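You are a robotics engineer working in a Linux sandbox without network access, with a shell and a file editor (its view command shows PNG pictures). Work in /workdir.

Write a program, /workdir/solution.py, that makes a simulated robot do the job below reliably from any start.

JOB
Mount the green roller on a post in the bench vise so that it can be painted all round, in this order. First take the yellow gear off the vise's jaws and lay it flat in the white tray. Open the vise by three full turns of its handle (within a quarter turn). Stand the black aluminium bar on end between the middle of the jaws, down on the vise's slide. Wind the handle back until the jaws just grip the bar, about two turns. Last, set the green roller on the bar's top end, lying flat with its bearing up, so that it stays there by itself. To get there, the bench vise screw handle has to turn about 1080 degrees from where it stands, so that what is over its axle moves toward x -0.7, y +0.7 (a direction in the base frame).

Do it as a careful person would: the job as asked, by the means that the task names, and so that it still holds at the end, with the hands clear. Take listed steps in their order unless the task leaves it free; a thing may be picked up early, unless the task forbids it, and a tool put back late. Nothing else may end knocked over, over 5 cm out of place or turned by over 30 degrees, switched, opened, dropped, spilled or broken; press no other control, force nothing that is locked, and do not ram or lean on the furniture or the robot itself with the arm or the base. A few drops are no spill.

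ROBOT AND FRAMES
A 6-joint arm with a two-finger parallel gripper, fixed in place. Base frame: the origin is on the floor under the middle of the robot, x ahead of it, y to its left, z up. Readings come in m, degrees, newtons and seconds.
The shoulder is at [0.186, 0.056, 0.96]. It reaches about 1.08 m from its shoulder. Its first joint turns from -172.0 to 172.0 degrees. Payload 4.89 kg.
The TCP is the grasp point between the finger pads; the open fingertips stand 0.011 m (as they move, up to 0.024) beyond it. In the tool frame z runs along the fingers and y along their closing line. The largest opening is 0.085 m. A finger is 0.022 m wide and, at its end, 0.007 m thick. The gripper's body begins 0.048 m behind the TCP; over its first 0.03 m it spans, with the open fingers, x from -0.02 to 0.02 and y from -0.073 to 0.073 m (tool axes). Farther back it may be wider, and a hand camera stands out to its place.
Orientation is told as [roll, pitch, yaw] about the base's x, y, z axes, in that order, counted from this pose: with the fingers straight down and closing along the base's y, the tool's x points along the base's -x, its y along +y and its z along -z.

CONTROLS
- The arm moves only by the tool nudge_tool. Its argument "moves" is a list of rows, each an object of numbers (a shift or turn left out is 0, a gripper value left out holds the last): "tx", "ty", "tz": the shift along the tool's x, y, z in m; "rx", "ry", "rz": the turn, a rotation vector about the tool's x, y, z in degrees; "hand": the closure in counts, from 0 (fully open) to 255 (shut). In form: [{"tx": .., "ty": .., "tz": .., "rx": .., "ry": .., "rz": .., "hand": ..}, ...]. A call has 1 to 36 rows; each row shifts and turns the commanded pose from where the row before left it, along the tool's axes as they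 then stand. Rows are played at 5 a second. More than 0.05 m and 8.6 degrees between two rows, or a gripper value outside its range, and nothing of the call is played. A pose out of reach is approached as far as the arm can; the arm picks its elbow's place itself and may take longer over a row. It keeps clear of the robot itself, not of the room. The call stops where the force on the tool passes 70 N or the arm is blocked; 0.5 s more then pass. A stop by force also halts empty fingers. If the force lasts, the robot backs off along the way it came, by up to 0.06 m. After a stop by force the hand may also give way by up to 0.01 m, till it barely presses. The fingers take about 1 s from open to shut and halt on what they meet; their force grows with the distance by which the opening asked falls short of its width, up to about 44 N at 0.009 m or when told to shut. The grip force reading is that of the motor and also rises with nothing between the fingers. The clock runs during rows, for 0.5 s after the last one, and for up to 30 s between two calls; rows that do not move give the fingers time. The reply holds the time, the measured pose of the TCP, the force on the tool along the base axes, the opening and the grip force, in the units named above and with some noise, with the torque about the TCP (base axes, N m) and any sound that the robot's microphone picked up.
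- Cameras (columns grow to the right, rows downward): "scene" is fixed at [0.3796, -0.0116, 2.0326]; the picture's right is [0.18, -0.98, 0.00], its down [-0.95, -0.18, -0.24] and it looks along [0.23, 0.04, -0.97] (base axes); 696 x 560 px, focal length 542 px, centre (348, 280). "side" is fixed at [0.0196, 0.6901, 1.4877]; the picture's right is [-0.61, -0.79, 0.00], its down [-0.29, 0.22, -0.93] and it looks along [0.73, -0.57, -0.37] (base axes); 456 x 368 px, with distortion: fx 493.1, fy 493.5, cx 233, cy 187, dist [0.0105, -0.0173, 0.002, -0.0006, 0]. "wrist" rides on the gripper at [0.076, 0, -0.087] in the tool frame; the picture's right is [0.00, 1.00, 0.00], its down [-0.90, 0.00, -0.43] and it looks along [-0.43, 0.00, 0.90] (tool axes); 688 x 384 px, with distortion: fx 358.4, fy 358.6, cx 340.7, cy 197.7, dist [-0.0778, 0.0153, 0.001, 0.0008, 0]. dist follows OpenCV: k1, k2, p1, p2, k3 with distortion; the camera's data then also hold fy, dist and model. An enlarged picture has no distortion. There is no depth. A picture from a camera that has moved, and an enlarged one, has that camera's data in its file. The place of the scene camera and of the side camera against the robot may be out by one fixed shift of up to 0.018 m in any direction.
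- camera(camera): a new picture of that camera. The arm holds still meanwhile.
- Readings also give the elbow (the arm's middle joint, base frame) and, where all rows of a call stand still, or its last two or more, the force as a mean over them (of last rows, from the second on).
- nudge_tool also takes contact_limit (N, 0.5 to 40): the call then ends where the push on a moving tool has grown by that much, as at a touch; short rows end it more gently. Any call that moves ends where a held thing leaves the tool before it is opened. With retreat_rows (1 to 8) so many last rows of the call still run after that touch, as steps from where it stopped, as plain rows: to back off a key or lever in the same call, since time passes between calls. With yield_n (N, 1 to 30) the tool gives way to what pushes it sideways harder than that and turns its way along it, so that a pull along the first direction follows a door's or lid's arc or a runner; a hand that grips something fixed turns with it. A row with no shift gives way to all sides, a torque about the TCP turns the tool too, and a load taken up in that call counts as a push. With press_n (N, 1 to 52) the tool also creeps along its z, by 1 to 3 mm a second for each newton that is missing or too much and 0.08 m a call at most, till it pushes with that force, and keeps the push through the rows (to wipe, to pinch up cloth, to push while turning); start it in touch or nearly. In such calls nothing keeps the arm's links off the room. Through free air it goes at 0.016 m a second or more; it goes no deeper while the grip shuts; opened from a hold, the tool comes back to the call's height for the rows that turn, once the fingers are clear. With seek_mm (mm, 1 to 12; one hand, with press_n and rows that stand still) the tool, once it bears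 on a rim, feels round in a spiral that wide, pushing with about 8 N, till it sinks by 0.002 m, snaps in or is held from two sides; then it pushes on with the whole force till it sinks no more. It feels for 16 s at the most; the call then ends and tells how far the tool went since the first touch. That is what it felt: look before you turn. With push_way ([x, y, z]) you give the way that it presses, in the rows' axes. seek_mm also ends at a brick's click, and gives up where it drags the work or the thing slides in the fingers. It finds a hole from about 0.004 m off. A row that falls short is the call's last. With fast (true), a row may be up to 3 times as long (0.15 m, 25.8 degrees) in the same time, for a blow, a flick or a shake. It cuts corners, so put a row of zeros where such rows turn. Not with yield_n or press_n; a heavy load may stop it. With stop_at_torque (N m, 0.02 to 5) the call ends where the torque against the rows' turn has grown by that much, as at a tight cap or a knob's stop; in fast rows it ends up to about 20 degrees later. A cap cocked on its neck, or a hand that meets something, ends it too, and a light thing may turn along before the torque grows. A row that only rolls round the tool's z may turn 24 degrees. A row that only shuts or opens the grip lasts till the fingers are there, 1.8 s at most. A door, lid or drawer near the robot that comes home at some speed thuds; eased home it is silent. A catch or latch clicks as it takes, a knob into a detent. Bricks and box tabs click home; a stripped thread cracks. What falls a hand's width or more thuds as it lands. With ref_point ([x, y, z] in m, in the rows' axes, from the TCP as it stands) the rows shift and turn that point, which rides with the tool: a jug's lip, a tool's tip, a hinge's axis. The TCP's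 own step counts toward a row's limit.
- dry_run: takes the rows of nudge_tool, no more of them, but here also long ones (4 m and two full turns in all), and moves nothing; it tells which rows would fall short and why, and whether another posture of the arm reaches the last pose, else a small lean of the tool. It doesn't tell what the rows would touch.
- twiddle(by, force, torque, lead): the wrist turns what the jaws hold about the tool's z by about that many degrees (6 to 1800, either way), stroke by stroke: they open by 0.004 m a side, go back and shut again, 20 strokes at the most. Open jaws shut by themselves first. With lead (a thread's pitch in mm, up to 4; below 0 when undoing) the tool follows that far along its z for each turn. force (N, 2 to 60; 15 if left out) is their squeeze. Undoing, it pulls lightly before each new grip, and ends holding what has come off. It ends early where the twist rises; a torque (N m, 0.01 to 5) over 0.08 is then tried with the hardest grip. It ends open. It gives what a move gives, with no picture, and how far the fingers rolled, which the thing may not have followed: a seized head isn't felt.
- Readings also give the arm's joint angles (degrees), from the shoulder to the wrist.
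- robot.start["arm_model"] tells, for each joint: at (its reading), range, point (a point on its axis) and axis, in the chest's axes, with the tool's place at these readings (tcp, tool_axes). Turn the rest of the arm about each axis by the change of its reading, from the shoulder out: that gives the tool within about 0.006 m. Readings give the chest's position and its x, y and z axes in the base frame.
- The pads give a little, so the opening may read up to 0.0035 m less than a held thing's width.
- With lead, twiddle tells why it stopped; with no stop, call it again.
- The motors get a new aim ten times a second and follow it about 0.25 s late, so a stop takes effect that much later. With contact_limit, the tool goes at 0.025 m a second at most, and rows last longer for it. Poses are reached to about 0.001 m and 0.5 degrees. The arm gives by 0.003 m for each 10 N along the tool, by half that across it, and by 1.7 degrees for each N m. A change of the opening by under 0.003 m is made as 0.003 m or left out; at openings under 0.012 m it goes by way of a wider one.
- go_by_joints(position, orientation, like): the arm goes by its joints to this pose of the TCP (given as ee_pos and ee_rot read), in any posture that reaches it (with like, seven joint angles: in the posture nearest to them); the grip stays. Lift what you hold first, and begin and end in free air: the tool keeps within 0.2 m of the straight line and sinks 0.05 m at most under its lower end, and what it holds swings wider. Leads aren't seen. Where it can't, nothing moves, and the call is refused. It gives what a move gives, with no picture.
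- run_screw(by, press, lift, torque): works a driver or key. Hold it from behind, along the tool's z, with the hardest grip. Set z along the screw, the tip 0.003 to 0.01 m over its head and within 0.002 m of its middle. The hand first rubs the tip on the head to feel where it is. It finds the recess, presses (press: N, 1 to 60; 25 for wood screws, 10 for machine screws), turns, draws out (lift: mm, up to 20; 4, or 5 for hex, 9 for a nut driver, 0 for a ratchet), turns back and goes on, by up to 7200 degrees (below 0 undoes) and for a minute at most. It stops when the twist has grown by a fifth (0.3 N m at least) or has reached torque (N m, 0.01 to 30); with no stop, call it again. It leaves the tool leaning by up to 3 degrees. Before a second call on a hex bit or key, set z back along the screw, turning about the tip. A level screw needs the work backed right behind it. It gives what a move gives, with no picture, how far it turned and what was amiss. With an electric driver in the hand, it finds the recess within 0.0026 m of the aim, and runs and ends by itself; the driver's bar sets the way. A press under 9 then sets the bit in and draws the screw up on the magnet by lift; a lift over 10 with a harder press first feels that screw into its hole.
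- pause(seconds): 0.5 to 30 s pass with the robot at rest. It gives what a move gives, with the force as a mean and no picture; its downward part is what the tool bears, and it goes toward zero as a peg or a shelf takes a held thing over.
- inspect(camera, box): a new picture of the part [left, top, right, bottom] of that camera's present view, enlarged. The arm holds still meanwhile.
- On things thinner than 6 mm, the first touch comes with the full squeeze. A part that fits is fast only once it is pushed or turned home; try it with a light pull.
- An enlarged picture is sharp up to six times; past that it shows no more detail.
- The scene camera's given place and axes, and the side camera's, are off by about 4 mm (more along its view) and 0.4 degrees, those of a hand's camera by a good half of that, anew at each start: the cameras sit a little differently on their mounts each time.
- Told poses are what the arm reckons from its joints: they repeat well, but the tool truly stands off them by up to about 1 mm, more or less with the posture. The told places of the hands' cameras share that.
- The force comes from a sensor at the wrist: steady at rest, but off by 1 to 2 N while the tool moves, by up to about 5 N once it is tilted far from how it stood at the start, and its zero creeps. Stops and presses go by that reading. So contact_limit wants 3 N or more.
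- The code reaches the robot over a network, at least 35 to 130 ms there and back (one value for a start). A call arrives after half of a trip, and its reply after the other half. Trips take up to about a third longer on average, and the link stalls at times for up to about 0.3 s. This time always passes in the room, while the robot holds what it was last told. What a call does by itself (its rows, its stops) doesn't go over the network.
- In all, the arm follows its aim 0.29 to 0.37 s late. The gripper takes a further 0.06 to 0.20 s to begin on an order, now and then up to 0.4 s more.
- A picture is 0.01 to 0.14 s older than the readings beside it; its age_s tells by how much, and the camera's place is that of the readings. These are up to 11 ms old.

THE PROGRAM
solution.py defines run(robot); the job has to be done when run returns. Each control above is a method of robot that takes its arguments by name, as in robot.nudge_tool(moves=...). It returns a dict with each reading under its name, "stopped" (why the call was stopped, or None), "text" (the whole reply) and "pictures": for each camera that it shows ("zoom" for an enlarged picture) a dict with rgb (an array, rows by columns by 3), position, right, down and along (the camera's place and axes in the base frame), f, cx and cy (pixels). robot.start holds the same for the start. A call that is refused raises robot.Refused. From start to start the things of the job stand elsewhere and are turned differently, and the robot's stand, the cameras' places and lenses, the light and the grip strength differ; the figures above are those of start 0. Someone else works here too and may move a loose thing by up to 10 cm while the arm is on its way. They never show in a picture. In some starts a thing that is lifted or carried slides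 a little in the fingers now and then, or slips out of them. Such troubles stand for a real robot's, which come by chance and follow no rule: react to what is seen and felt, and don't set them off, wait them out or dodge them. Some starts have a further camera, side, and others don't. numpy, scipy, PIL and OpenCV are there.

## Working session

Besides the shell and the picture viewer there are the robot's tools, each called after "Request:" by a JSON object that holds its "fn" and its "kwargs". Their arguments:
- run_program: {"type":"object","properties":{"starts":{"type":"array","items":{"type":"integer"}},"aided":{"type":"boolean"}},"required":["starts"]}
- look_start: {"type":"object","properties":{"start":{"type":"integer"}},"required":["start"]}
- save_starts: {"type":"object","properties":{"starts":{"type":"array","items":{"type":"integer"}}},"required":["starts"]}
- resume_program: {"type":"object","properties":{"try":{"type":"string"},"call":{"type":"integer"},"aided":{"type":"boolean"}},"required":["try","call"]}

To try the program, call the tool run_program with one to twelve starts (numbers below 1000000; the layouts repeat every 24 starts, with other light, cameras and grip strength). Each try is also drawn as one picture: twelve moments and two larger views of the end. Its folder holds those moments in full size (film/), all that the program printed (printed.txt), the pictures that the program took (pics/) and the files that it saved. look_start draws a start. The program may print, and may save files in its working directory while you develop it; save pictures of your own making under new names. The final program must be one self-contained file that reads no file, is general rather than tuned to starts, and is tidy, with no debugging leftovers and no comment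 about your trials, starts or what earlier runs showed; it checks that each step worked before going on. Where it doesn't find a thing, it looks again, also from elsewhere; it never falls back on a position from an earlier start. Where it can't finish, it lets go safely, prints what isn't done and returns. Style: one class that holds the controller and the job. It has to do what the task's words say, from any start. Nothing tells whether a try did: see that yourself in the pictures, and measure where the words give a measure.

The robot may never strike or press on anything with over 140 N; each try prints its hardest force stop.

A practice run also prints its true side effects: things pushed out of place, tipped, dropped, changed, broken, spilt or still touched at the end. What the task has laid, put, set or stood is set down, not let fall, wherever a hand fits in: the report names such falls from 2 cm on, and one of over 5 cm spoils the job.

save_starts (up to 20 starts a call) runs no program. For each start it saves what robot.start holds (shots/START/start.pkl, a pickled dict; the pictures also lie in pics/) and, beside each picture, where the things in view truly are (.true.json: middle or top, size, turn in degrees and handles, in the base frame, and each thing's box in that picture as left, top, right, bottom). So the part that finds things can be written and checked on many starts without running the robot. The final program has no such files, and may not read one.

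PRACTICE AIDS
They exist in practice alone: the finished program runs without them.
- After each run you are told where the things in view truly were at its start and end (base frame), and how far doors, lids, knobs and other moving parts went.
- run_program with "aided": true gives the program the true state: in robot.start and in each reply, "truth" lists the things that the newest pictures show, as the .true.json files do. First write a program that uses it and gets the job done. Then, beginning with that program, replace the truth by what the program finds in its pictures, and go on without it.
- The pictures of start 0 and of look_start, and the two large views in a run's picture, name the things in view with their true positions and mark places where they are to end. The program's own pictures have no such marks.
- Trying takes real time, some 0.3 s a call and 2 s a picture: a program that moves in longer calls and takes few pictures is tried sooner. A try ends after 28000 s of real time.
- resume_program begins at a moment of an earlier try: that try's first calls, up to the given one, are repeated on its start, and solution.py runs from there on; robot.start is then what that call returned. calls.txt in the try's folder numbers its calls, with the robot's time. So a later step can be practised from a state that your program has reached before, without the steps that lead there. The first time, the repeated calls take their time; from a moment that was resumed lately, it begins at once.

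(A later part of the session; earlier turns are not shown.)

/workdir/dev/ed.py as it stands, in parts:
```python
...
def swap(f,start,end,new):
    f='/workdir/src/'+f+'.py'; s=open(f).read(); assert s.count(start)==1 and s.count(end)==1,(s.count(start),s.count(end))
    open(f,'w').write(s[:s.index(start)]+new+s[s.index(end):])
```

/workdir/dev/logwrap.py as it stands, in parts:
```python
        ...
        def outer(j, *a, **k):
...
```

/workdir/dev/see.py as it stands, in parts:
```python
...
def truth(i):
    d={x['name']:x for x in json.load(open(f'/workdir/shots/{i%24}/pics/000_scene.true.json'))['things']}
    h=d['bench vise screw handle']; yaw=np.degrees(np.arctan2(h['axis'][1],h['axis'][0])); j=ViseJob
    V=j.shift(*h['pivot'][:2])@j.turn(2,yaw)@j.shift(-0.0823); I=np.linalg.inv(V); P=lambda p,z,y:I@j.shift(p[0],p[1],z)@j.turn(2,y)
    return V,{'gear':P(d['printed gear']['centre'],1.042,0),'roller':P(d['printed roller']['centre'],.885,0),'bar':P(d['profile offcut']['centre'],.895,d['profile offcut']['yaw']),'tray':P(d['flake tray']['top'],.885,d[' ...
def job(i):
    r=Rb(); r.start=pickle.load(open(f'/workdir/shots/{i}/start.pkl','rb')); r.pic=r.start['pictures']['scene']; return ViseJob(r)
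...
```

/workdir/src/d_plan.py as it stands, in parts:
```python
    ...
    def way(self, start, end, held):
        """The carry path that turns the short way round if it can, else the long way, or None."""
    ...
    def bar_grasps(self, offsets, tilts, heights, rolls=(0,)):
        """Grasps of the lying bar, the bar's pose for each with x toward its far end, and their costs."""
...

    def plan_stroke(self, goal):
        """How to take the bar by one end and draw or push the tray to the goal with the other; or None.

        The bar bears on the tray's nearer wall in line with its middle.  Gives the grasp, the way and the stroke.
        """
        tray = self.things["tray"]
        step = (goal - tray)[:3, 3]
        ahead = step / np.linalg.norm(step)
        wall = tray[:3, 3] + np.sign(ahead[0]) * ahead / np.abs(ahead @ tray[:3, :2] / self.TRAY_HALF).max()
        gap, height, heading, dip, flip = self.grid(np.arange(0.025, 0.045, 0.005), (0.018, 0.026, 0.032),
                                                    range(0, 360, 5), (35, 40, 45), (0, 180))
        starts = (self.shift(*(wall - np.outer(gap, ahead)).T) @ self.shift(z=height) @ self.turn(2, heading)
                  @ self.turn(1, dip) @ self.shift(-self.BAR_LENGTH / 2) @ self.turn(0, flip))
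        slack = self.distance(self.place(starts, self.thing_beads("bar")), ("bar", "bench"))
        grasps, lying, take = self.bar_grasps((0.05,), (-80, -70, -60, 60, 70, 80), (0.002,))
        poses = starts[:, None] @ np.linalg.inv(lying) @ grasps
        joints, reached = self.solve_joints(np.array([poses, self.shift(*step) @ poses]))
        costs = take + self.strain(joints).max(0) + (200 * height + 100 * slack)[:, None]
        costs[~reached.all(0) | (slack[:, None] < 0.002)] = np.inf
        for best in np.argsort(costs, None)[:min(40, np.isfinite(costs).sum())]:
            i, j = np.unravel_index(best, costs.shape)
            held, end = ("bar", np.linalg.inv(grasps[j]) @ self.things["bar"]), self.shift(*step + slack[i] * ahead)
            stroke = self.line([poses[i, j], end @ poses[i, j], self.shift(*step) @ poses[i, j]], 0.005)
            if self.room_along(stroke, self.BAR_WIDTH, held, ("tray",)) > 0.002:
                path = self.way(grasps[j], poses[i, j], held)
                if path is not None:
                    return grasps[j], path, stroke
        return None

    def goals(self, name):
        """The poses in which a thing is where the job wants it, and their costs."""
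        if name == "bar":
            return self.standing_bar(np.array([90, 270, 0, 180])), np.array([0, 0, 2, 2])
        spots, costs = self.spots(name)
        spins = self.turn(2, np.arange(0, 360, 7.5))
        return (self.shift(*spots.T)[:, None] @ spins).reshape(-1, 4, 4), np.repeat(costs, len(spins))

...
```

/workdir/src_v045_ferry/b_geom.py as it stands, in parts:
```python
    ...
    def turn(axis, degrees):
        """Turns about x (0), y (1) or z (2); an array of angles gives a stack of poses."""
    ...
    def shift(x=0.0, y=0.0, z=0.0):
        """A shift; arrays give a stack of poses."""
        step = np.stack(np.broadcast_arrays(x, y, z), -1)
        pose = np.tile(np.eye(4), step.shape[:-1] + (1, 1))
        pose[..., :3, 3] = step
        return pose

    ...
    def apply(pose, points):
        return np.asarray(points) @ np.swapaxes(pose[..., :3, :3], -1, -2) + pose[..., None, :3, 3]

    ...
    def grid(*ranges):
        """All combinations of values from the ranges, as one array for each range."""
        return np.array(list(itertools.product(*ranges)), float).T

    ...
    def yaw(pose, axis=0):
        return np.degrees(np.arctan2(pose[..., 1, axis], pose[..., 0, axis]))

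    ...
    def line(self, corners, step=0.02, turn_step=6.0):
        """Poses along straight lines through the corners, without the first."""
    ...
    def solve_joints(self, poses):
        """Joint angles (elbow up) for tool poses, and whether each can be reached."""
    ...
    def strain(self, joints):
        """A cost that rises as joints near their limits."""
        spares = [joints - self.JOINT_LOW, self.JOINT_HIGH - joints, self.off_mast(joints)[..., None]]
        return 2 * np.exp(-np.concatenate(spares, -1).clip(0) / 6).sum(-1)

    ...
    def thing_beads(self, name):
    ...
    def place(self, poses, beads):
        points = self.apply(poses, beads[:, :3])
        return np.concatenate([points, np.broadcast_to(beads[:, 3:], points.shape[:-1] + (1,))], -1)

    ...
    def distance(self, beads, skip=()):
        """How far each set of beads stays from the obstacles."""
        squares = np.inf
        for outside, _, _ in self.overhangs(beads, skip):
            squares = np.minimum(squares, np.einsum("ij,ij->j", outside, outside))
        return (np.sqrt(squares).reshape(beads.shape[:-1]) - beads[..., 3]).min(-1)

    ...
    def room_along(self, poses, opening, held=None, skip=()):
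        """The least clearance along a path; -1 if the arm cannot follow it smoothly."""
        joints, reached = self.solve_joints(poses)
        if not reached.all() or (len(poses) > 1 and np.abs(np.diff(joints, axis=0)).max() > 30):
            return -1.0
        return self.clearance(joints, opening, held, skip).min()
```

```bash
cd /workdir && cat src/b_geom.py src/c_motion.py; cat dev/l19i.py; cat build.sh
```

```text
    # ------------------------------------------------------------------ geometry

    @staticmethod
    def turn(axis, degrees):
        """Turns about x (0), y (1) or z (2); an array of angles gives a stack of poses."""
        angle = np.radians(degrees)
        pose = np.tile(np.eye(4), np.shape(angle) + (1, 1))
        i, j = (axis + 1) % 3, (axis + 2) % 3
        pose[..., i, i] = pose[..., j, j] = np.cos(angle)
        pose[..., j, i] = np.sin(angle)
        pose[..., i, j] = -np.sin(angle)
        return pose

    @staticmethod
    def shift(x=0.0, y=0.0, z=0.0):
        """A shift; arrays give a stack of poses."""
        step = np.stack(np.broadcast_arrays(x, y, z), -1)
        pose = np.tile(np.eye(4), step.shape[:-1] + (1, 1))
        pose[..., :3, 3] = step
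        return pose

    def motion(self, move, spin):
        """Poses from shifts and rotation vectors."""
        pose = self.shift(*np.moveaxis(move, -1, 0))
        pose[..., :3, :3] = Rotation.from_rotvec(spin, degrees=True).as_matrix()
        return pose

    @staticmethod
    def apply(pose, points):
        return np.asarray(points) @ np.swapaxes(pose[..., :3, :3], -1, -2) + pose[..., None, :3, 3]

    @staticmethod
    def grid(*ranges):
        """All combinations of values from the ranges, as one array for each range."""
        return np.array(list(itertools.product(*ranges)), float).T

    @staticmethod
    def wrap(degrees, period=360.0):
        return (degrees + period / 2) % period - period / 2

    @staticmethod
    def yaw(pose, axis=0):
        return np.degrees(np.arctan2(pose[..., 1, axis], pose[..., 0, axis]))

    @staticmethod
    def difference(a, b):
        """The shift and the rotation vector that lead from pose a to pose b, in a's axes."""
        step = np.linalg.inv(a) @ b
        return step[..., :3, 3], Rotation.from_matrix(step[..., :3, :3]).as_rotvec(degrees=True)

    def attitude(self, heading, tilt):
        """Level fingers that lean from straight down toward the camera's side, which faces `heading`."""
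        return self.turn(2, np.add(heading, 180.0)) @ self.turn(1, tilt) @ self.FINGERS_DOWN

    def line(self, corners, step=0.02, turn_step=6.0):
        """Poses along straight lines through the corners, without the first."""
        poses = []
        for a, b in zip(corners, corners[1:]):
            move, spin = self.difference(a, b)
            count = int(max(np.linalg.norm(move) / step, np.linalg.norm(spin) / turn_step)) + 1
            share = np.linspace(0, 1, count + 1)[1:, None]
            poses.extend(a @ self.motion(share * move, share * spin))
        return np.array(poses)

    # ---------------------------------------------------------------- kinematics

    @property
    def tool_in_base(self):
        roll, pitch, yaw = self.reading["ee_rot"]
        return (self.shift(*self.reading["ee_pos"]) @ self.turn(2, yaw) @ self.turn(1, pitch)
                @ self.turn(0, roll) @ self.FINGERS_DOWN)

    @property
    def tool(self):
        return np.linalg.inv(self.vise) @ self.tool_in_base

    @property
    def joints(self):
        return np.array(self.reading["joint angles"], float)[self.JOINTS]

    @property
    def arm_base(self):
        return np.linalg.inv(self.vise) @ self.shift(*self.shoulder)

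    def links(self, joints):
        """The frames of upper arm, forearm, first and second wrist link, and of the tool."""
        q = np.moveaxis(np.asarray(joints, float), -1, 0)
        upper = self.arm_base @ self.turn(2, q[0]) @ self.turn(1, q[1])
        fore = upper @ self.shift(z=self.UPPER_ARM) @ self.turn(1, q[2])
        wrist = fore @ self.shift(y=self.SIDE_STEP, z=self.FOREARM) @ self.turn(1, -q[3])
        hand = wrist @ self.shift(self.WRIST) @ self.turn(0, 90 - q[4])
        tool = hand @ self.shift(z=-self.TOOL) @ self.turn(2, -q[5]) @ self.FINGERS_DOWN
        return upper, fore, wrist, hand, tool

    def solve_joints(self, poses):
        """Joint angles (elbow up) for tool poses, and whether each can be reached."""
        tool = np.linalg.inv(self.arm_base) @ poses
        x, y = np.moveaxis(tool[..., :2, 3] - self.TOOL * tool[..., :2, 2], -1, 0)
        side = np.arcsin(np.minimum(self.SIDE_STEP / np.hypot(x, y), 1))
        swing = self.wrap(np.degrees(np.arctan2(y, x) - side))
        hand = self.turn(2, -swing) @ tool @ self.FINGERS_DOWN @ self.shift(z=self.TOOL)
        pitch = np.degrees(np.arctan2(hand[..., 0, 2], hand[..., 2, 2]))
        bend = np.degrees(np.arcsin(np.clip(hand[..., 1, 2], -1, 1)))
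        roll = -self.yaw(self.turn(0, bend) @ self.turn(1, -pitch) @ hand)
        ahead = hand[..., 0, 3] - self.WRIST * np.cos(np.radians(pitch))
        up = hand[..., 2, 3] + self.WRIST * np.sin(np.radians(pitch))
        a, b = self.UPPER_ARM, self.FOREARM
        elbow = np.arccos(np.clip((ahead ** 2 + up ** 2 - a * a - b * b) / (2 * a * b), -1, 1))
        lean = np.degrees(np.arctan2(ahead, up) - np.arctan2(b * np.sin(elbow), a + b * np.cos(elbow)))
        elbow = np.degrees(elbow)
        q = np.stack([swing, lean, elbow, (lean + elbow - pitch + 76) % 360 - 76, bend + 90, roll], -1)
        return q, ((q > self.JOINT_LOW) & (q < self.JOINT_HIGH)).all(-1) & (self.off_mast(q) > 0)

    def off_mast(self, joints):
        """How far the first joint may swing before the arm meets the mast on its stand, or the mast's head."""
        swing, lean, elbow = np.moveaxis(joints[..., :3], -1, 0)
        wrist = self.UPPER_ARM * np.cos(np.radians(lean)) + self.FOREARM * np.cos(np.radians(lean + elbow))
        least = np.maximum(np.interp(lean, (25, 30, 40, 45, 50, 60), (-107, -110, -114, -119, -127, -148)),
                           np.interp(wrist, (0.49, 0.53, 0.62), (-150, -85, -65)))
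        return np.minimum(swing - least, np.interp(lean, (-20, -10, 20), (75, 87, 124)) - swing)

    def strain(self, joints):
        """A cost that rises as joints near their limits."""
        spares = [joints - self.JOINT_LOW, self.JOINT_HIGH - joints, self.off_mast(joints)[..., None]]
        return 2 * np.exp(-np.concatenate(spares, -1).clip(0) / 6).sum(-1)

    # ---------------------------------------------------------------- collisions

    def gap_at(self, handle_angle):
        return self.first_gap + self.PITCH * handle_angle / 360

    @property
    def jaw_gap(self):
        return self.gap_at(self.handle_angle)

    @staticmethod
    def beads(rods):
        """Rows of (x, y, z, radius) that fill rods given as (end, end, radius)."""
        rows = []
        for a, b, radius in rods:
            count = int(np.linalg.norm(np.subtract(b, a)) / max(1.2 * radius, 0.006)) + 2
            rows.append(np.c_[np.linspace(a, b, count), np.full(count, radius)])
        return np.vstack(rows)

    @staticmethod
    def fingertip(opening):
        """How far the fingertips stand beyond the TCP."""
        return 0.024 - 0.013 * ((opening - 0.009) / 0.076) ** 2

    def hand_beads(self, opening):
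        """The fingers, their links, the body and the camera, in the tool frame."""
        y, tip = opening / 2, self.fingertip(opening)
        knuckle = (0.056 + min(0.007, 0.16 * opening), -0.064 - 0.3 * opening)
        rods = [((x, y + 0.0035, tip - 0.0035), (x, y + 0.0035, tip - 0.034), 0.0035)
                for x in (-0.0075, 0, 0.0075)]
        for s in (-1, 1):
            rods += [((0.0045 * s, y + 0.0095, tip - 0.010), (0.0045 * s, y + 0.0095, tip - 0.036), 0.0035),
                     ((0.008 * s, y + 0.008, tip - 0.046), (0.008 * s, y + 0.022, tip - 0.054), 0.0075),
                     ((0.007 * s, y + 0.022, tip - 0.054), (0.007 * s, *knuckle), 0.008),
                     ((0.013 * s, y + 0.007, tip - 0.044), (0.013 * s, 0.013, -0.080), 0.007)]
        rods += [((0, *knuckle), (0, 0.030, -0.095), 0.012), ((0, 0.012, -0.064), (0, 0.024, -0.085), 0.017)]
        finger = self.beads(rods)
        body = self.beads([((0, 0, -0.125), (0, 0, -0.20), 0.046),
                           ((-0.048, -0.022, -0.089), (-0.048, 0.022, -0.089), 0.011),
                           ((-0.045, -0.020, -0.113), (-0.045, 0.020, -0.113), 0.016),
                           ((0.081, -0.005, -0.100), (0.081, 0.005, -0.100), 0.024)])
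        return np.vstack([finger, finger * (1, -1, 1, 1), body])

    def disc(self, name):
        """The radius of the gear or the roller, and the heights of its rim's lower and upper edge."""
        if name == "roller":
            return self.ROLLER_RADIUS, 0.0, self.ROLLER_HEIGHT
        low = (self.GEAR_HEIGHT - self.GEAR_DISC) * self.gear_on_hub
        return self.GEAR_RADIUS, low, low + self.GEAR_DISC

    def width(self, name):
        """The width of a thing where it is gripped: the gear is taken by its hub, if that is on top."""
        if name == "bar":
            return self.BAR_WIDTH
        return 2 * (self.HUB_RADIUS if name == "gear" and not self.gear_on_hub else self.disc(name)[0])

    def thing_beads(self, name):
        if name == "bar":
            end = self.BAR_LENGTH / 2 - 0.005
            return self.beads([((-end, y, z), (end, y, z), 0.006)
                               for y in (-0.005, 0.005) for z in (-0.005, 0.005)])
        radius, low, high = self.disc(name)
        half = (high - low) / 2
        ring = self.apply(self.turn(2, np.arange(0, 360, 20)), [(radius - half, 0, low + half)])[:, 0]
        return np.c_[np.vstack([ring, (0, 0, half)]), np.full(len(ring) + 1, half)]

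    def arm_beads(self, frames):
        """The beads of each arm link for the frames that `links` gives, with room to spare."""
        side = self.SIDE_STEP
        shapes = [[((0, side, 0.1), (0, side, self.UPPER_ARM), 0.072)],
                  [((0, side, 0), (0, 0, 0), 0.075), ((0, 0.007, 0), (0, 0.007, self.FOREARM), 0.058)],
                  [((0, -side - 0.01, 0), (0, 0, 0), 0.06), ((-0.02, 0, 0), (self.WRIST, 0, 0), 0.06)],
                  [((0, 0, 0.02), (0, 0, -0.06), 0.058)]]
        return [self.place(frame, self.beads(rods)) for frame, rods in zip(frames, shapes)]

    def place(self, poses, beads):
        points = self.apply(poses, beads[:, :3])
        return np.concatenate([points, np.broadcast_to(beads[:, 3:], points.shape[:-1] + (1,))], -1)

    def obstacles(self, skip=()):
        """Boxes as (pose, lowest corner, highest corner)."""
        boxes = [(name, np.eye(4), low, high) for name, low, high in self.FIXTURES]
        boxes += [(name, self.shift(self.jaw_gap), low, high) for name, low, high in self.SLIDING_PARTS]
        handle = self.shift(self.jaw_gap + self.HANDLE_X, 0, self.AXLE_Z) @ self.turn(0, self.handle_angle)
        boxes.append(("handle", handle, (-0.008, -0.008, -self.HANDLE_LENGTH - 0.005), (0.008, 0.008, 0.025)))
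        for name, pose in self.things.items():
            if name == "tray":
                (x, y), top, wall = self.TRAY_HALF, self.TRAY_HEIGHT, 0.004
                boxes += [(name, pose @ self.turn(2, angle), (a - wall, -b, 0), (a, b, top))
                          for angle, a, b in ((0, x, y), (90, y, x), (180, x, y), (270, y, x))]
            elif name == "bar":
                half = np.array([self.BAR_LENGTH, self.BAR_WIDTH, self.BAR_WIDTH]) / 2
                boxes.append((name, pose, -half, half))
            else:
                radius, _, top = self.disc(name)
                boxes += [(name, pose @ self.turn(2, angle), (-radius, -0.42 * radius, 0), (radius, 0.42 * radius, top))
                          for angle in (0, 45, 90, 135)]
                boxes.append((name, pose, (-0.01, -0.01, 0), (0.01, 0.01, self.BEARING_TOP)))
        return [box[1:] for box in boxes if box[0] not in skip]

    def overhangs(self, beads, skip):
        """For each obstacle, how far the beads' middles lie outside it along each of its axes, and its top."""
        points = np.ascontiguousarray(beads.reshape(-1, 4)[:, :3].T, np.float32)
        for pose, low, high in self.obstacles(skip):
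            axes, half = pose[:3, :3], np.subtract(high, low) / 2
            middle = np.add(low, high) / 2 + pose[:3, 3] @ axes
            outside = np.float32(axes.T) @ points
            outside -= np.float32(middle[:, None])
            np.abs(outside, out=outside)
            outside -= np.float32(half[:, None])
            yield np.maximum(outside, 0, out=outside), axes, axes[2] @ middle + np.abs(axes[2]) @ half

    def distance(self, beads, skip=()):
        """How far each set of beads stays from the obstacles."""
        squares = np.inf
        for outside, _, _ in self.overhangs(beads, skip):
            squares = np.minimum(squares, np.einsum("ij,ij->j", outside, outside))
        return (np.sqrt(squares).reshape(beads.shape[:-1]) - beads[..., 3]).min(-1)

    def rise_needed(self, beads, skip=()):
        """How far each set of beads must be raised to pass over what lies below or just beside it."""
        heights, radii = beads.reshape(-1, 4)[:, 2:].T
        ground = np.zeros(len(heights))
        for outside, axes, top in self.overhangs(beads, skip):
            aside = np.linalg.norm(outside[np.abs(axes[2]) < 0.1], axis=0)
            ground[(aside < radii + 0.007) & (ground < top)] = top
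        return (ground + radii - heights).reshape(beads.shape[:-1]).max(-1)

    def clearance(self, joints, opening, held=None, skip=()):
        """How far arm, hand and load stay from the room and from the robot's own body."""
        frames = self.links(joints)
        hand = self.hand_beads(opening)
        if held:
            hand = np.vstack([hand, self.place(held[1], self.thing_beads(held[0]))])
            skip = (*skip, held[0])
        arm = self.arm_beads(frames)
        room = self.distance(np.concatenate([*arm, self.place(frames[-1], hand)], -2), skip)
        ball = self.place(frames[-1], np.array([(0, 0, -0.045, 0.085), (0.07, 0, -0.10, 0.035)]))
        column = self.place(self.arm_base + 0 * frames[0], self.beads([((0, 0, 0), (0, 0, -0.3), 0.12)]))
        body = np.concatenate([arm[0], arm[1], column], -2)
        apart = np.linalg.norm(ball[..., :, None, :3] - body[..., None, :, :3], axis=-1)
        own = (apart - ball[..., :, None, 3] - body[..., None, :, 3]).min((-1, -2))
        return np.minimum(room, own + 0.02)

    def room_at(self, poses, opening, held=None, skip=()):
        """The clearance at tool poses; -1 where they are out of reach."""
        joints, reached = self.solve_joints(poses)
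        room = np.full(reached.shape, -1.0)
        if reached.any():
            room[reached] = self.clearance(joints[reached], opening, held, skip)
        return room

    def room_along(self, poses, opening, held=None, skip=()):
        """The least clearance along a path; -1 if the arm cannot follow it smoothly."""
        joints, reached = self.solve_joints(poses)
        if not reached.all() or (len(poses) > 1 and np.abs(np.diff(joints, axis=0)).max() > 30):
            return -1.0
        return self.clearance(joints, opening, held, skip).min()

    # -------------------------------------------------------------------- motion

    @property
    def opening(self):
        return float(np.clip(self.reading["finger_gap"], 0, self.FULL_OPENING))

    def play(self, poses, **options):
        """Lead the tool through the poses; gives the reason if it was stopped."""
        for first in range(0, len(poses), 36):
            part = np.concatenate([[self.tool], poses[first:first + 36]])
            steps = np.hstack(self.difference(part[:-1], part[1:]))
            rows = [dict(zip(("tx", "ty", "tz", "rx", "ry", "rz"), map(float, step))) for step in steps]
            self.reading = self.robot.nudge_tool(moves=rows, **options)
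            if self.reading["stopped"]:
                return self.reading["stopped"]
            move, spin = self.difference(self.tool, part[-1])
            if np.linalg.norm(move) > 0.006 or np.linalg.norm(spin) > 2.5:
                return "the arm fell short"
        return None

    def move(self, *corners, step=0.02, **options):
        return self.play(self.line([self.tool, *corners], step), **options)

    def set_hand(self, opening):
        counts = int(round(255 * (1 - np.clip(opening / self.FULL_OPENING, 0, 1))))
        self.reading = self.robot.nudge_tool(moves=[{"hand": counts}, {"hand": counts}])

    def joint_path(self, corners, step, turn_step):
        """Joint angles along straight lines in joint space, with short steps of the tool."""
        path = []
        for a, b in zip(corners, corners[1:]):
            poses = self.links(np.linspace(a, b, 21))[-1]
            move, spin = (np.linalg.norm(part, axis=1).max() for part in self.difference(poses[:-1], poses[1:]))
            count = int(20 * max(move / step, spin / turn_step)) + 1
            path.extend(np.linspace(a, b, count + 1)[1:])

    def route(self, goal):
        """Corners in joint space that lead through free air to the goal, found by growing ways from both ends."""
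        ends = np.array([self.joints, goal])
        tips = self.links(ends)[-1][:, :3, 3]
        spare = self.clearance(ends, self.opening, self.held) - 0.003
        least_swing = min(2.0, self.off_mast(ends).min() - 1)
        margin = 0.03

        def free(a, b):
            path = self.joint_path([a, b], 0.015, 6.0)
            away = np.linalg.norm(self.links(path)[-1][:, None, :3, 3] - tips, axis=-1)
            needed = np.minimum(margin, (spare + 0.15 * away).min(1))
            return (self.off_mast(path).min() > least_swing
                    and (self.clearance(path, self.opening, self.held) > needed).all())

        def shorten(corners):
            reach = next(k for k in range(len(corners) - 1, 0, -1) if k == 1 or free(corners[0], corners[k]))
            return [corners[0]] + (shorten(corners[reach:]) if reach < len(corners) - 1 else [corners[-1]])

        if free(*ends):
            return list(ends)
        trees = [[ends[0]]], [[ends[1]]]
        for attempt in range(2000):
            margin = np.interp(attempt, (200, 800), (0.03, 0.01))
            own, other = trees[attempt % 2], trees[1 - attempt % 2]
            via = own[self.random.integers(len(own))][-1]
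            via = via + self.random.uniform(0, 0.6) * (other[0][0] - via) - (0, self.random.uniform(0, 20), 0, 0, 0, 0)
            via = via + self.random.normal(0, self.random.uniform(0, min(40, attempt)), 6) * (0.5, 0.5, 1, 1, 1, 1)
            via = np.clip(via, self.JOINT_LOW, self.JOINT_HIGH)
            ways = [min(tree, key=lambda way: np.abs(way[-1] - via).sum()) for tree in trees]
            joined = [free(way[-1], via) for way in ways]
            if all(joined):
                return shorten(ways[0] + [via] + ways[1][::-1])
            for tree, way in itertools.compress(zip(trees, ways), joined):
                tree.append(way + [via])
        raise RuntimeError("found no free way for the arm")

    def free_path(self, pose):
        """Tool poses that lead through free air to the pose."""
        goal, reached = self.solve_joints(pose)
        if not reached:
            raise RuntimeError("a pose is out of reach")
        return self.links(self.joint_path(self.route(goal), 0.04, 7.5))[-1]

    def travel(self, pose):
        for _ in range(3):
            stopped = self.play(self.free_path(pose))
            if not stopped:
                return
            if "fell short" not in stopped and "left the tool" not in stopped:
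                break
        raise RuntimeError(f"the arm did not get through ({stopped})")

import sys; sys.path.insert(0,'/workdir/dev')
from see import *
self=j=job(19); V,th=truth(19); j.vise=V; j.things=dict(th); tray=th['tray']
j.things['roller']=j.shift(-.26,.02,.885); j.things['bar']=j.shift(-.34,-.005,.895)@j.turn(2,116)
ahead=np.array([1.,0,0])
wall = tray[:3, 3] + np.sign(ahead[0]) * ahead / np.abs(ahead @ tray[:3, :2] / self.TRAY_HALF).max(); print(wall)
grasps, lying, take = self.bar_grasps((0.048,), (-80, -70, -60, 60, 70, 80), (0.002,)); print(take.round(1))
for side in (0,-.01):
 for z in (.02,.026,.032,.038):
  for d in (20,30,40,50,60):
    gap, heading, dip, flip = self.grid((0.012,0.016,0.02,.025, 0.03, 0.04), range(90, 200, 5), (d,), (0, 180))
    starts = (self.shift(*(wall - np.outer(gap, ahead) + (0, side, z)).T) @ self.turn(2, heading)
                  @ self.turn(1, dip) @ self.shift(-self.BAR_LENGTH / 2) @ self.turn(0, flip))
    slack = self.distance(self.place(starts, self.thing_beads("bar")), ("bar", "bench"))
    poses = starts[:, None] @ np.linalg.inv(lying) @ grasps
    ok=j.solve_joints(poses)[1]&(slack[:,None]>.002)&np.isfinite(take)
    i=np.flatnonzero(ok.any(1))
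    if len(i): print(side,z,d,'depth',round(40-1000*z+10*np.cos(np.radians(d))),len(i),sorted(set(gap[i])),heading[i].min(),heading[i].max(),set(flip[i]))
#!/bin/bash
cd /workdir; cat src/a_head.py src/b_geom.py src/c_motion.py src/d_plan.py src/e_see.py src/f_job.py > solution.py
[ "$1" = dev ] && cat dev/logwrap.py >> solution.py
python3 -c "import ast;ast.parse(open('/workdir/solution.py').read())"
```

```bash
cd /workdir && ls runs | tail -5; cat runs/047*/log.txt | cut -c1-220 | tail -120
```

```text
045_start43
045_start67
045_start91
046_start43
047_start43
         #39 [76] plan_stroke P[-494.6   -3.5  885. ] y26 t0.0 -> None  (0.3s)
         #39 [76] plan_stroke P[-494.6   -3.5  885. ] y26 t0.0 -> None  (0.3s)
         #39 [76] plan_stroke P[-494.6   -3.5  885. ] y26 t0.0 -> None  (0.4s)
         #39 [76] plan_stroke P[-494.6   -3.5  885. ] y26 t0.0 -> None  (0.3s)
         #39 [76] plan_stroke P[-494.6   -3.5  885. ] y26 t0.0 -> (P[-405.4  -72.9  908.4] y66 t60.0, arr(29, 4, 4), arr(41, 4, 4))  (0.5s)
       #39 [76] plan_bar_shift fn -> (P[-393.9  -61.3  912.2] y36 t24.8, arr(5, 4, 4), P[-392.4  -65.2  912.2] y61 t24.8)  (2.3s)
         #42 [83] refine bar P[-361.5  -21.   895. ] y41 t0.0 -> (P[-367.2  -26.5  895. ] y41 t0.0, 0.3834)  (0.2s)
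         #42 [83] search bar -> (P[-367.3  -26.5  895. ] y41 t0.0, 0.3828)  (0.7s)
       #42 [83] has_moved bar -> True  (0.9s)
         #45 [88] look_at [-0.3615 -0.021   0.895 ] bar -> wrist tool P[-353.4  -49.4 1064.3] y105 t25.0 (0.0s)
         #45 [88] search bar -> (P[-361.7  -21.   895. ] y41 t0.0, 0.9096)  (0.6s)
       #45 [88] find bar -> P[-361.7  -21.   895. ] y41 t0.0  (0.6s)
         #45 [88] plan_stroke P[-494.6   -3.5  885. ] y26 t0.0 -> None  (0.4s)
         #45 [88] plan_stroke P[-494.6   -3.5  885. ] y26 t0.0 -> None  (0.3s)
         #45 [88] plan_stroke P[-494.6   -3.5  885. ] y26 t0.0 -> None  (0.3s)
         #45 [88] plan_stroke P[-494.6   -3.5  885. ] y26 t0.0 -> None  (0.3s)
         #45 [88] plan_stroke P[-494.6   -3.5  885. ] y26 t0.0 -> (P[-405.4  -72.9  908.4] y66 t60.0, arr(29, 4, 4), arr(41, 4, 4))  (0.6s)
       #45 [88] plan_bar_shift fn -> (P[-394.1  -61.2  912.2] y36 t24.8, arr(5, 4, 4), P[-392.4  -65.2  912.2] y61 t24.8)  (2.2s)
     #49 [99] take bar fn -> (arr(5, 4, 4), P[-392.4  -65.2  912.2] y61 t24.8) grip [44.2 -2.4 31.7] load P[-361.6  -21.5  895.7] y41 t0.3 gap 0.0200 33.9N (6.5s)
         #52 STOP stopped in row 8: the force on the tool changed by as much as was aske [-1.4 -0.8  2.2] 0.02
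       #52 [104] lower P[-392.4  -65.2  912.2] y61 t24.8 0.018 -> True dz 1.0 (0.0s)
     #54 [107] deliver -> False  (0.0s)
         #58 [118] look_at [-0.6907 -0.0041  0.885 ] tray 25 range(0, 360, 15) 0.34 None -> wrist tool P[-534.   -94.2 1111.6] y150 t58.4 (0.0s)
       #58 [118] look_at [-0.6907 -0.0041  0.885 ] tray -> wrist tool P[-534.   -94.2 1111.6] y150 t58.4 (0.0s)
       #58 [118] search tray -> (P[-689.7   -3.6  885. ] y26 t0.0, 0.881)  (0.9s)
     #58 [118] find tray -> P[-689.7   -3.6  885. ] y26 t0.0  (1.0s)
     #58 [118] plan_transfer gear -> None  (0.2s)
       #60 [121] look_at [-0.38   -0.0148  0.8958] bar -> wrist tool P[-353.4  -29.7 1004.8] y150 t24.7 (0.0s)
       #60 [121] search bar -> (P[-378.   -14.6  895. ] y67 t0.0, 0.9208)  (0.5s)
     #60 [121] find bar -> P[-378.   -14.6  895. ] y67 t0.0  (0.5s)
     #60 [121] plan_stroke P[-494.6   -3.5  885. ] y26 t0.0 -> (P[-403.   -72.7  908.4] y67 t60.0, arr(29, 4, 4), arr(41, 4, 4))  (0.5s)
         #62 [123] look_at [-0.378  -0.0146  0.895 ] bar -> wrist tool P[-351.9  -29.6 1003.9] y150 t25.2 (0.0s)
         #62 [123] search bar -> (P[-377.7  -14.6  895. ] y67 t0.0, 0.9219)  (0.4s)
       #62 [123] find bar -> P[-377.7  -14.6  895. ] y67 t0.0  (0.5s)
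       #62 [123] plan_stroke P[-494.6   -3.5  885. ] y26 t0.0 -> (P[-402.7  -72.6  908.4] y67 t60.0, arr(29, 4, 4), arr(41, 4, 4))  (0.5s)
         #66 [136] refine bar P[-377.7  -14.6  895. ] y67 t0.0 -> (P[-377.2  -14.4  895. ] y67 t0.0, 0.4842)  (0.1s)
       #66 [136] has_moved bar -> False  (0.2s)
     #68 [140] take bar fn -> (arr(29, 4, 4), arr(41, 4, 4)) grip [20.  -0.  61.4] load P[-377.7  -14.3  895. ] y67 t0.3 gap 0.0200 34.1N (1.2s)
     #74 [160] plan_release -> (arr(28, 4, 4), P[-371.6  -64.7  908.4] y60 t60.0)  (0.0s)
         #78 STOP stopped in row 9: the force on the tool changed by as much as was aske [-2.1 -2.   1.3] 0.02
         #79 STOP stopped in row 6: the force on the tool changed by as much as was aske [-2.2 -1.8  2.7] 0.02
       #79 [173] lower P[-371.6  -64.7  908.4] y60 t60.0 0.018 -> True dz 0.2 (0.0s)
     #81 [176] deliver -> False  (0.0s)
       #84 [182] look_at [-0.4946 -0.0035  0.885 ] tray -> wrist tool P[-478.3  -67.1  977.8] y105 t45.1 (0.0s)
       #84 [182] search tray -> (P[-506.7  -12.7  885. ] y43 t0.0, 0.6646)  (0.9s)
       #85 [182] search tray -> (P[-510.2  -18.9  885. ] y45 t0.0, 0.8656)  (1.5s)
       #87 [186] look_at [-0.5102 -0.0189  0.885 ] tray -> wrist tool P[-492.7  -81.3  976.6] y105 t44.8 (0.0s)
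       #87 [186] search tray -> (P[-513.7  -19.2  885. ] y43 t0.0, 0.9273)  (0.9s)
     #87 [186] find tray -> P[-513.7  -19.2  885. ] y43 t0.0  (3.5s)
     #87 [186] plan_transfer gear -> (P[   9.9   -2.5 1075.5] y128 t46.0, arr(30, 4, 4), P[-505.6  -23.9  922.5] y150 t46.0, True)  (0.3s)
   #87 [186] move_tray P[-494.6   -3.5  885. ] y26 t0.0 fn -> None  (16.0s)
 #87 [186] fetch_tray -> None  (20.7s)
     #89 [191] look_at [0.0042 0.0049 1.042 ] gear -> wrist tool P[ -11.2  -23.1 1151.6] y60 t25.2 (0.0s)
     #89 [191] search gear -> (P[   3.6    4.5 1042. ] y0 t0.0, 0.9069)  (0.0s)
   #89 [191] find gear -> P[   3.6    4.5 1042. ] y0 t0.0  (0.1s)
   #89 [191] plan_transfer gear -> (P[   9.3   -2.9 1075.5] y128 t46.0, arr(29, 4, 4), P[-505.6  -23.9  922.5] y150 t46.0, True)  (0.3s)
     #93 [203] refine gear P[   3.6    4.5 1042. ] y0 t0.0 -> (P[   2.4    5.1 1042. ] y0 t0.0, 0.9123)  (0.0s)
   #93 [203] has_moved gear -> False  (0.0s)
 #95 [207] take gear fn -> (arr(29, 4, 4), P[-505.6  -23.9  922.5] y150 t46.0, True) grip [-17.6   0.   30. ] load P[   4.6    4.8 1042.3] y-52 t0.1 gap 0.0176 33.7N (0.4s)
     #98 [215] refine tray P[-513.7  -19.2  885. ] y43 t0.0 -> (P[-513.2  -19.6  885. ] y43 t0.0, 0.9285)  (0.0s)
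   #98 [215] has_moved tray -> False  (0.0s)
     #100 STOP stopped in row 13: the force on the tool changed by as much as was ask [-2.5 -0.2  2.8] 0.0176
   #100 [220] lower P[-505.6  -23.9  922.5] y150 t46.0 0.018 -> True dz 0.2 (0.0s)
 #102 [223] deliver -> True  (0.1s)
   #105 [226] look_at [-0.5132 -0.0194  0.8892] gear -> wrist tool P[-470.7  -43.4  991.7] y150 t34.9 (0.0s)
   #105 [226] search gear -> (P[-514.6  -19.4  889. ] y0 t0.0, 0.9513)  (0.1s)
 #105 [226] find gear -> P[-514.6  -19.4  889. ] y0 t0.0  (0.1s)
   #106 [226] refine tray P[-513.7  -19.2  885. ] y43 t0.0 -> (P[-513.6  -19.2  885. ] y43 t0.0, 0.9638)  (0.0s)
 #106 [226] has_moved tray -> False  (0.0s)
     #108 [227] look_at [-0.5137 -0.0192  0.885 ] tray -> wrist tool P[-471.7  -43.2  986.7] y150 t34.8 (0.0s)
     #108 [227] search tray -> (P[-513.2  -19.4  885. ] y44 t0.0, 0.9722)  (0.6s)
   #108 [227] find tray -> P[-513.2  -19.4  885. ] y44 t0.0  (0.6s)
     #110 [230] look_at [-0.3398 -0.0098  0.8953] bar -> wrist tool P[-314.2  -24.  1004.4] y150 t25.1 (0.0s)
     #110 [230] search bar -> (P[-340.1  -10.   895. ] y60 t0.0, 0.9367)  (0.4s)
   #110 [230] find bar -> P[-340.1  -10.   895. ] y60 t0.0  (0.4s)
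   #110 [230] plan_stroke P[-689.6   -3.5  885. ] y26 t0.0 -> None  (0.5s)
       #112 [232] look_at [-0.3401 -0.01    0.895 ] bar -> wrist tool P[-314.5  -24.9 1062.9] y150 t25.0 (0.0s)
       #112 [232] search bar -> (P[-340.3  -10.2  895. ] y60 t0.0, 0.9287)  (0.4s)
     #112 [232] find bar -> P[-340.3  -10.2  895. ] y60 t0.0  (0.4s)
       #112 [232] plan_stroke P[-689.6   -3.5  885. ] y26 t0.0 -> None  (0.5s)
       #112 [232] plan_stroke P[-689.6   -3.5  885. ] y26 t0.0 -> None  (0.4s)
       #112 [232] plan_stroke P[-689.6   -3.5  885. ] y26 t0.0 -> None  (0.3s)
       #112 [232] plan_stroke P[-689.6   -3.5  885. ] y26 t0.0 -> None  (0.3s)
       #112 [232] plan_stroke P[-689.6   -3.5  885. ] y26 t0.0 -> None  (0.2s)
       #112 [232] plan_stroke P[-689.6   -3.5  885. ] y26 t0.0 -> None  (0.3s)
       #112 [232] plan_stroke P[-689.6   -3.5  885. ] y26 t0.0 -> None  (0.2s)
       #112 [232] plan_stroke P[-689.6   -3.5  885. ] y26 t0.0 -> None  (0.4s)
       #112 [232] plan_stroke P[-689.6   -3.5  885. ] y26 t0.0 -> None  (0.3s)
       #112 [232] plan_stroke P[-689.6   -3.5  885. ] y26 t0.0 -> None  (0.4s)
       #112 [232] plan_stroke P[-689.6   -3.5  885. ] y26 t0.0 -> None  (0.4s)
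       #112 [232] plan_stroke P[-689.6   -3.5  885. ] y26 t0.0 -> None  (0.4s)
       #112 [232] plan_stroke P[-689.6   -3.5  885. ] y26 t0.0 -> None  (0.4s)
       #112 [232] plan_stroke P[-689.6   -3.5  885. ] y26 t0.0 -> None  (0.4s)
       #112 [232] plan_stroke P[-689.6   -3.5  885. ] y26 t0.0 -> None  (0.4s)
       #112 [232] plan_stroke P[-689.6   -3.5  885. ] y26 t0.0 -> None  (0.5s)
       #112 [232] plan_stroke P[-689.6   -3.5  885. ] y26 t0.0 -> None  (0.4s)
       #112 [232] plan_stroke P[-689.6   -3.5  885. ] y26 t0.0 -> None  (0.4s)
     #112 [232] plan_bar_shift fn -> None  (6.5s)
       #114 [240] look_at [-0.3403 -0.0102  0.895 ] bar -> wrist tool P[-311.5  -18.3 1004.9] y165 t24.8 (0.0s)
       #114 [240] search bar -> (P[-340.3  -10.   895. ] y60 t0.0, 0.9301)  (0.4s)
     #114 [240] find bar -> P[-340.3  -10.   895. ] y60 t0.0  (0.5s)
       #114 [240] plan_stroke P[-689.6   -3.5  885. ] y26 t0.0 -> None  (0.5s)
       #114 [240] plan_stroke P[-689.6   -3.5  885. ] y26 t0.0 -> None  (0.4s)
       #114 [240] plan_stroke P[-689.6   -3.5  885. ] y26 t0.0 -> None  (0.3s)
       #114 [240] plan_stroke P[-689.6   -3.5  885. ] y26 t0.0 -> None  (0.3s)
       #114 [240] plan_stroke P[-689.6   -3.5  885. ] y26 t0.0 -> None  (0.3s)
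       #114 [240] plan_stroke P[-689.6   -3.5  885. ] y26 t0.0 -> None  (0.3s)
       #114 [240] plan_stroke P[-689.6   -3.5  885. ] y26 t0.0 -> None  (0.4s)
       #114 [240] plan_stroke P[-689.6   -3.5  885. ] y26 t0.0 -> None  (0.3s)
       #114 [240] plan_stroke P[-689.6   -3.5  885. ] y26 t0.0 -> None  (0.3s)
       #114 [240] plan_stroke P[-689.6   -3.5  885. ] y26 t0.0 -> None  (0.4s)
       #114 [240] plan_stroke P[-689.6   -3.5  885. ] y26 t0.0 -> None  (0.4s)
       #114 [240] plan_stroke P[-689.6   -3.5  885. ] y26 t0.0 -> None  (0.4s)
       #114 [240] plan_stroke P[-689.6   -3.5  885. ] y26 t0.0 -> None  (0.4s)
       #114 [240] plan_stroke P[-689.6   -3.5  885. ] y26 t0.0 -> None  (0.4s)
       #114 [240] plan_stroke P[-689.6   -3.5  885. ] y26 t0.0 -> None  (0.4s)
       #114 [240] plan_stroke P[-689.6   -3.5  885. ] y26 t0.0 -> None  (0.4s)
       #114 [240] plan_stroke P[-689.6   -3.5  885. ] y26 t0.0 -> None  (0.4s)
       #114 [240] plan_stroke P[-689.6   -3.5  885. ] y26 t0.0 -> None  (0.4s)
     #114 [240] plan_bar_shift fn -> None  (6.9s)
```

```bash
cd /workdir && cat dev/ed.py && cat > /tmp/e1.py <<'EOF'
import sys; sys.path.insert(0,'/workdir/dev')
from ed import *
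swap('d_plan','    def plan_stroke(self, goal):','    def goals(self, name):','''    def plan_stroke(self, goal):
        """How to take the bar by one end and draw or push the tray toward the goal with the other; or None.

        The bar bears on the tray's nearer wall in line with its middle.  Gives the grasp, the way and the stroke.
        """
        tray = self.things["tray"]
        step = (goal - tray)[:3, 3]
        ahead = step / np.linalg.norm(step)
        draws = ahead[0] > 0
        shares = ahead @ tray[:3, :2] / (self.TRAY_HALF - 0.004 * draws)
        side = np.abs(shares).argmax()
        wall = tray[:3, 3] + ahead / abs(shares[side]) * (1 if draws else -1)
        height, heading, dip, flip = self.grid((0.018, 0.026, 0.032), range(0, 360, 5), (35, 40, 45), (0, 180))
        bars = (self.shift(z=height) @ self.turn(2, heading) @ self.turn(1, dip)
                @ self.shift(-self.BAR_LENGTH / 2) @ self.turn(0, flip))
        edges = self.apply(bars, self.grid(np.arange(0, 0.061, 0.001), (-0.01, 0.01), (-0.01, 0.01)).T)
        lead = np.where(edges[..., 2] < self.TRAY_HEIGHT, edges @ tray[:3, side] * shares[side], -np.inf).argmax(1)
        starts = self.shift(*(wall - 0.01 * ahead - edges[np.arange(len(bars)), lead] * (1, 1, 0)).T) @ bars
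        length = np.linalg.norm(step) if draws else min(np.linalg.norm(step), 0.1)
        ends = self.shift(*np.outer(ahead, (0, length + 0.01, length)))
        grasps, lying, take = self.bar_grasps((0.05,), (-80, -70, -60, 60, 70, 80), (0.002,))
        poses = ends[:, None, None] @ starts[:, None] @ np.linalg.inv(lying) @ grasps
        joints, reached = self.solve_joints(poses)
        costs = np.where(reached.all(0), take + self.strain(joints).max(0) + 200 * height[:, None], np.inf)
        costs[self.distance(self.place(starts, self.thing_beads("bar")), ("bar", "bench")) < 0.002] = np.inf
        for best in np.argsort(costs, None)[:min(40, np.isfinite(costs).sum())]:
            i, j = np.unravel_index(best, costs.shape)
            held = "bar", np.linalg.inv(grasps[j]) @ self.things["bar"]
            stroke = self.line(poses[:, i, j], 0.005)
            if self.room_along(stroke, self.BAR_WIDTH, held, ("tray",)) > 0.002:
                path = self.way(grasps[j], poses[0, i, j], held)
                if path is not None:
                    return grasps[j], path, stroke
        return None

''')
EOF
python3 /tmp/e1.py && ./build.sh && cat > dev/l19j.py <<'EOF'
import sys,time; sys.path.insert(0,'/workdir/dev')
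from see import *
self=j=job(19); V,th=truth(19); j.vise=V; j.things=dict(th); home=th['tray']
def P(p): return 'P[%.0f %.0f %.0f] y%.0f t%.0f'%(*(p[:3,3]*1000),j.yaw(p),np.degrees(np.arccos(abs(p[2,2]))))
print('home',P(home),'bar',P(th['bar']),'roller',P(th['roller']))
j.things['roller']=j.shift(-.25,-.011,.885)
def show(goal):
    t=time.time(); r=j.plan_stroke(goal)
    if r is None: print('   None',round(time.time()-t,1)); return
    g,path,st=r; grip=np.linalg.inv(g)@j.things['bar']
    print('   grasp',P(g),'start',P(st[0]),'bar',P(st[0]@grip),'end',P(st[-1]),round(time.time()-t,1))
for bar in [(-.378,-.0146,67),(-.34,-.01,60),(-.34,-.01,90),(-.34,-.01,120),(-.37,-.01,30)]:
    j.things['bar']=j.shift(bar[0],bar[1],.895)@j.turn(2,bar[2]); print('bar',bar)
    j.things['tray']=home; show(j.shift(.195)@home)
    for tr in [(-.5,-.004,26),(-.513,-.019,44),(-.5,0,15),(-.6,-.004,26),(-.6,-.01,35),(-.66,-.01,30)]:
        j.things['tray']=j.shift(tr[0],tr[1],.885)@j.turn(2,tr[2]); print('  tray',tr,end=''); show(home)
EOF
python3 dev/l19j.py
```

```text
def sub(f,a,b):
    f='/workdir/src/'+f+'.py'; s=open(f).read(); assert s.count(a)==1,(f,a,s.count(a)); open(f,'w').write(s.replace(a,b))
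def swap(f,start,end,new):
    f='/workdir/src/'+f+'.py'; s=open(f).read(); assert s.count(start)==1 and s.count(end)==1,(s.count(start),s.count(end))
    open(f,'w').write(s[:s.index(start)]+new+s[s.index(end):])
home P[-691 1 885] y-155 t0 bar P[-362 -19 895] y41 t0 roller P[-487 5 885] y-180 t0
bar (-0.378, -0.0146, 67)
   None 0.1
  tray (-0.5, -0.004, 26)   grasp P[-403 -73 908] y67 t60 start P[-347 -79 981] y-50 t75 bar P[-382 -38 945] y130 t45 end P[-442 -77 981] y-50 t75 0.1
  tray (-0.513, -0.019, 44)   grasp P[-403 -73 908] y67 t60 start P[-371 -108 981] y-45 t75 bar P[-409 -70 945] y135 t45 end P[-465 -97 981] y-45 t75 0.1
  tray (-0.5, 0, 15)   grasp P[-403 -73 908] y67 t60 start P[-353 -73 981] y-50 t75 bar P[-388 -32 945] y130 t45 end P[-448 -73 981] y-50 t75 0.1
  tray (-0.6, -0.004, 26)   grasp P[-403 -73 908] y67 t60 start P[-440 -75 981] y-45 t75 bar P[-478 -36 945] y135 t45 end P[-526 -70 981] y-45 t75 0.1
  tray (-0.6, -0.01, 35)   grasp P[-403 -73 908] y67 t60 start P[-440 -95 981] y-40 t75 bar P[-482 -60 945] y140 t45 end P[-526 -84 981] y-40 t75 0.1
  tray (-0.66, -0.01, 30)   grasp P[-403 -73 908] y67 t60 start P[-514 -110 981] y-40 t75 bar P[-556 -76 945] y140 t45 end P[-540 -101 981] y-40 t75 0.1
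bar (-0.34, -0.01, 60)
   None 0.1
  tray (-0.5, -0.004, 26)   grasp P[-372 -65 908] y60 t60 start P[-347 -79 981] y-50 t75 bar P[-382 -38 945] y130 t45 end P[-442 -77 981] y-50 t75 0.1
  tray (-0.513, -0.019, 44)   grasp P[-372 -65 908] y60 t60 start P[-371 -108 981] y-45 t75 bar P[-409 -70 945] y135 t45 end P[-465 -97 981] y-45 t75 0.1
  tray (-0.5, 0, 15)   grasp P[-372 -65 908] y60 t60 start P[-353 -73 981] y-50 t75 bar P[-388 -32 945] y130 t45 end P[-448 -73 981] y-50 t75 0.1
  tray (-0.6, -0.004, 26)   grasp P[-372 -65 908] y60 t60 start P[-440 -75 981] y-45 t75 bar P[-478 -36 945] y135 t45 end P[-526 -70 981] y-45 t75 0.1
  tray (-0.6, -0.01, 35)   grasp P[-372 -65 908] y60 t60 start P[-440 -95 981] y-40 t75 bar P[-482 -60 945] y140 t45 end P[-526 -84 981] y-40 t75 0.1
  tray (-0.66, -0.01, 30)   grasp P[-372 -65 908] y60 t60 start P[-514 -110 981] y-40 t75 bar P[-556 -76 945] y140 t45 end P[-540 -101 981] y-40 t75 0.1
bar (-0.34, -0.01, 90)
   None 0.1
  tray (-0.5, -0.004, 26)   None 0.1
  tray (-0.513, -0.019, 44)   None 0.1
  tray (-0.5, 0, 15)   None 0.1
  tray (-0.6, -0.004, 26)   None 0.1
  tray (-0.6, -0.01, 35)   None 0.1
  tray (-0.66, -0.01, 30)   None 0.1
bar (-0.34, -0.01, 120)
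   None 0.1
  tray (-0.5, -0.004, 26)   grasp P[-308 -65 908] y-60 t60 start P[-350 -75 985] y-50 t25 bar P[-379 -42 937] y130 t35 end P[-445 -73 985] y-50 t25 0.1
  tray (-0.513, -0.019, 44)   grasp P[-308 -65 908] y-60 t60 start P[-366 -97 985] y-50 t25 bar P[-394 -63 937] y130 t35 end P[-460 -86 985] y-50 t25 0.1
  tray (-0.5, 0, 15)   grasp P[-307 -67 905] y-60 t70 start P[-354 -73 984] y-50 t35 bar P[-384 -36 937] y130 t35 end P[-449 -72 984] y-50 t35 0.1
  tray (-0.6, -0.004, 26)   grasp P[-307 -67 905] y-60 t70 start P[-423 -43 984] y155 t65 bar P[-471 -20 945] y155 t45 end P[-509 -38 984] y155 t65 0.1
  tray (-0.6, -0.01, 35)   grasp P[-307 -67 905] y-60 t70 start P[-420 -65 984] y160 t65 bar P[-470 -47 945] y160 t45 end P[-505 -55 984] y160 t65 0.1
  tray (-0.66, -0.01, 30)   grasp P[-307 -67 905] y-60 t70 start P[-490 -72 984] y165 t65 bar P[-542 -59 945] y165 t45 end P[-516 -63 984] y165 t65 0.1
bar (-0.37, -0.01, 30)
   None 0.1
  tray (-0.5, -0.004, 26)   None 0.1
  tray (-0.513, -0.019, 44)   None 0.1
  tray (-0.5, 0, 15)   None 0.1
  tray (-0.6, -0.004, 26)   None 0.1
  tray (-0.6, -0.01, 35)   None 0.1
  tray (-0.66, -0.01, 30)   None 0.1
```

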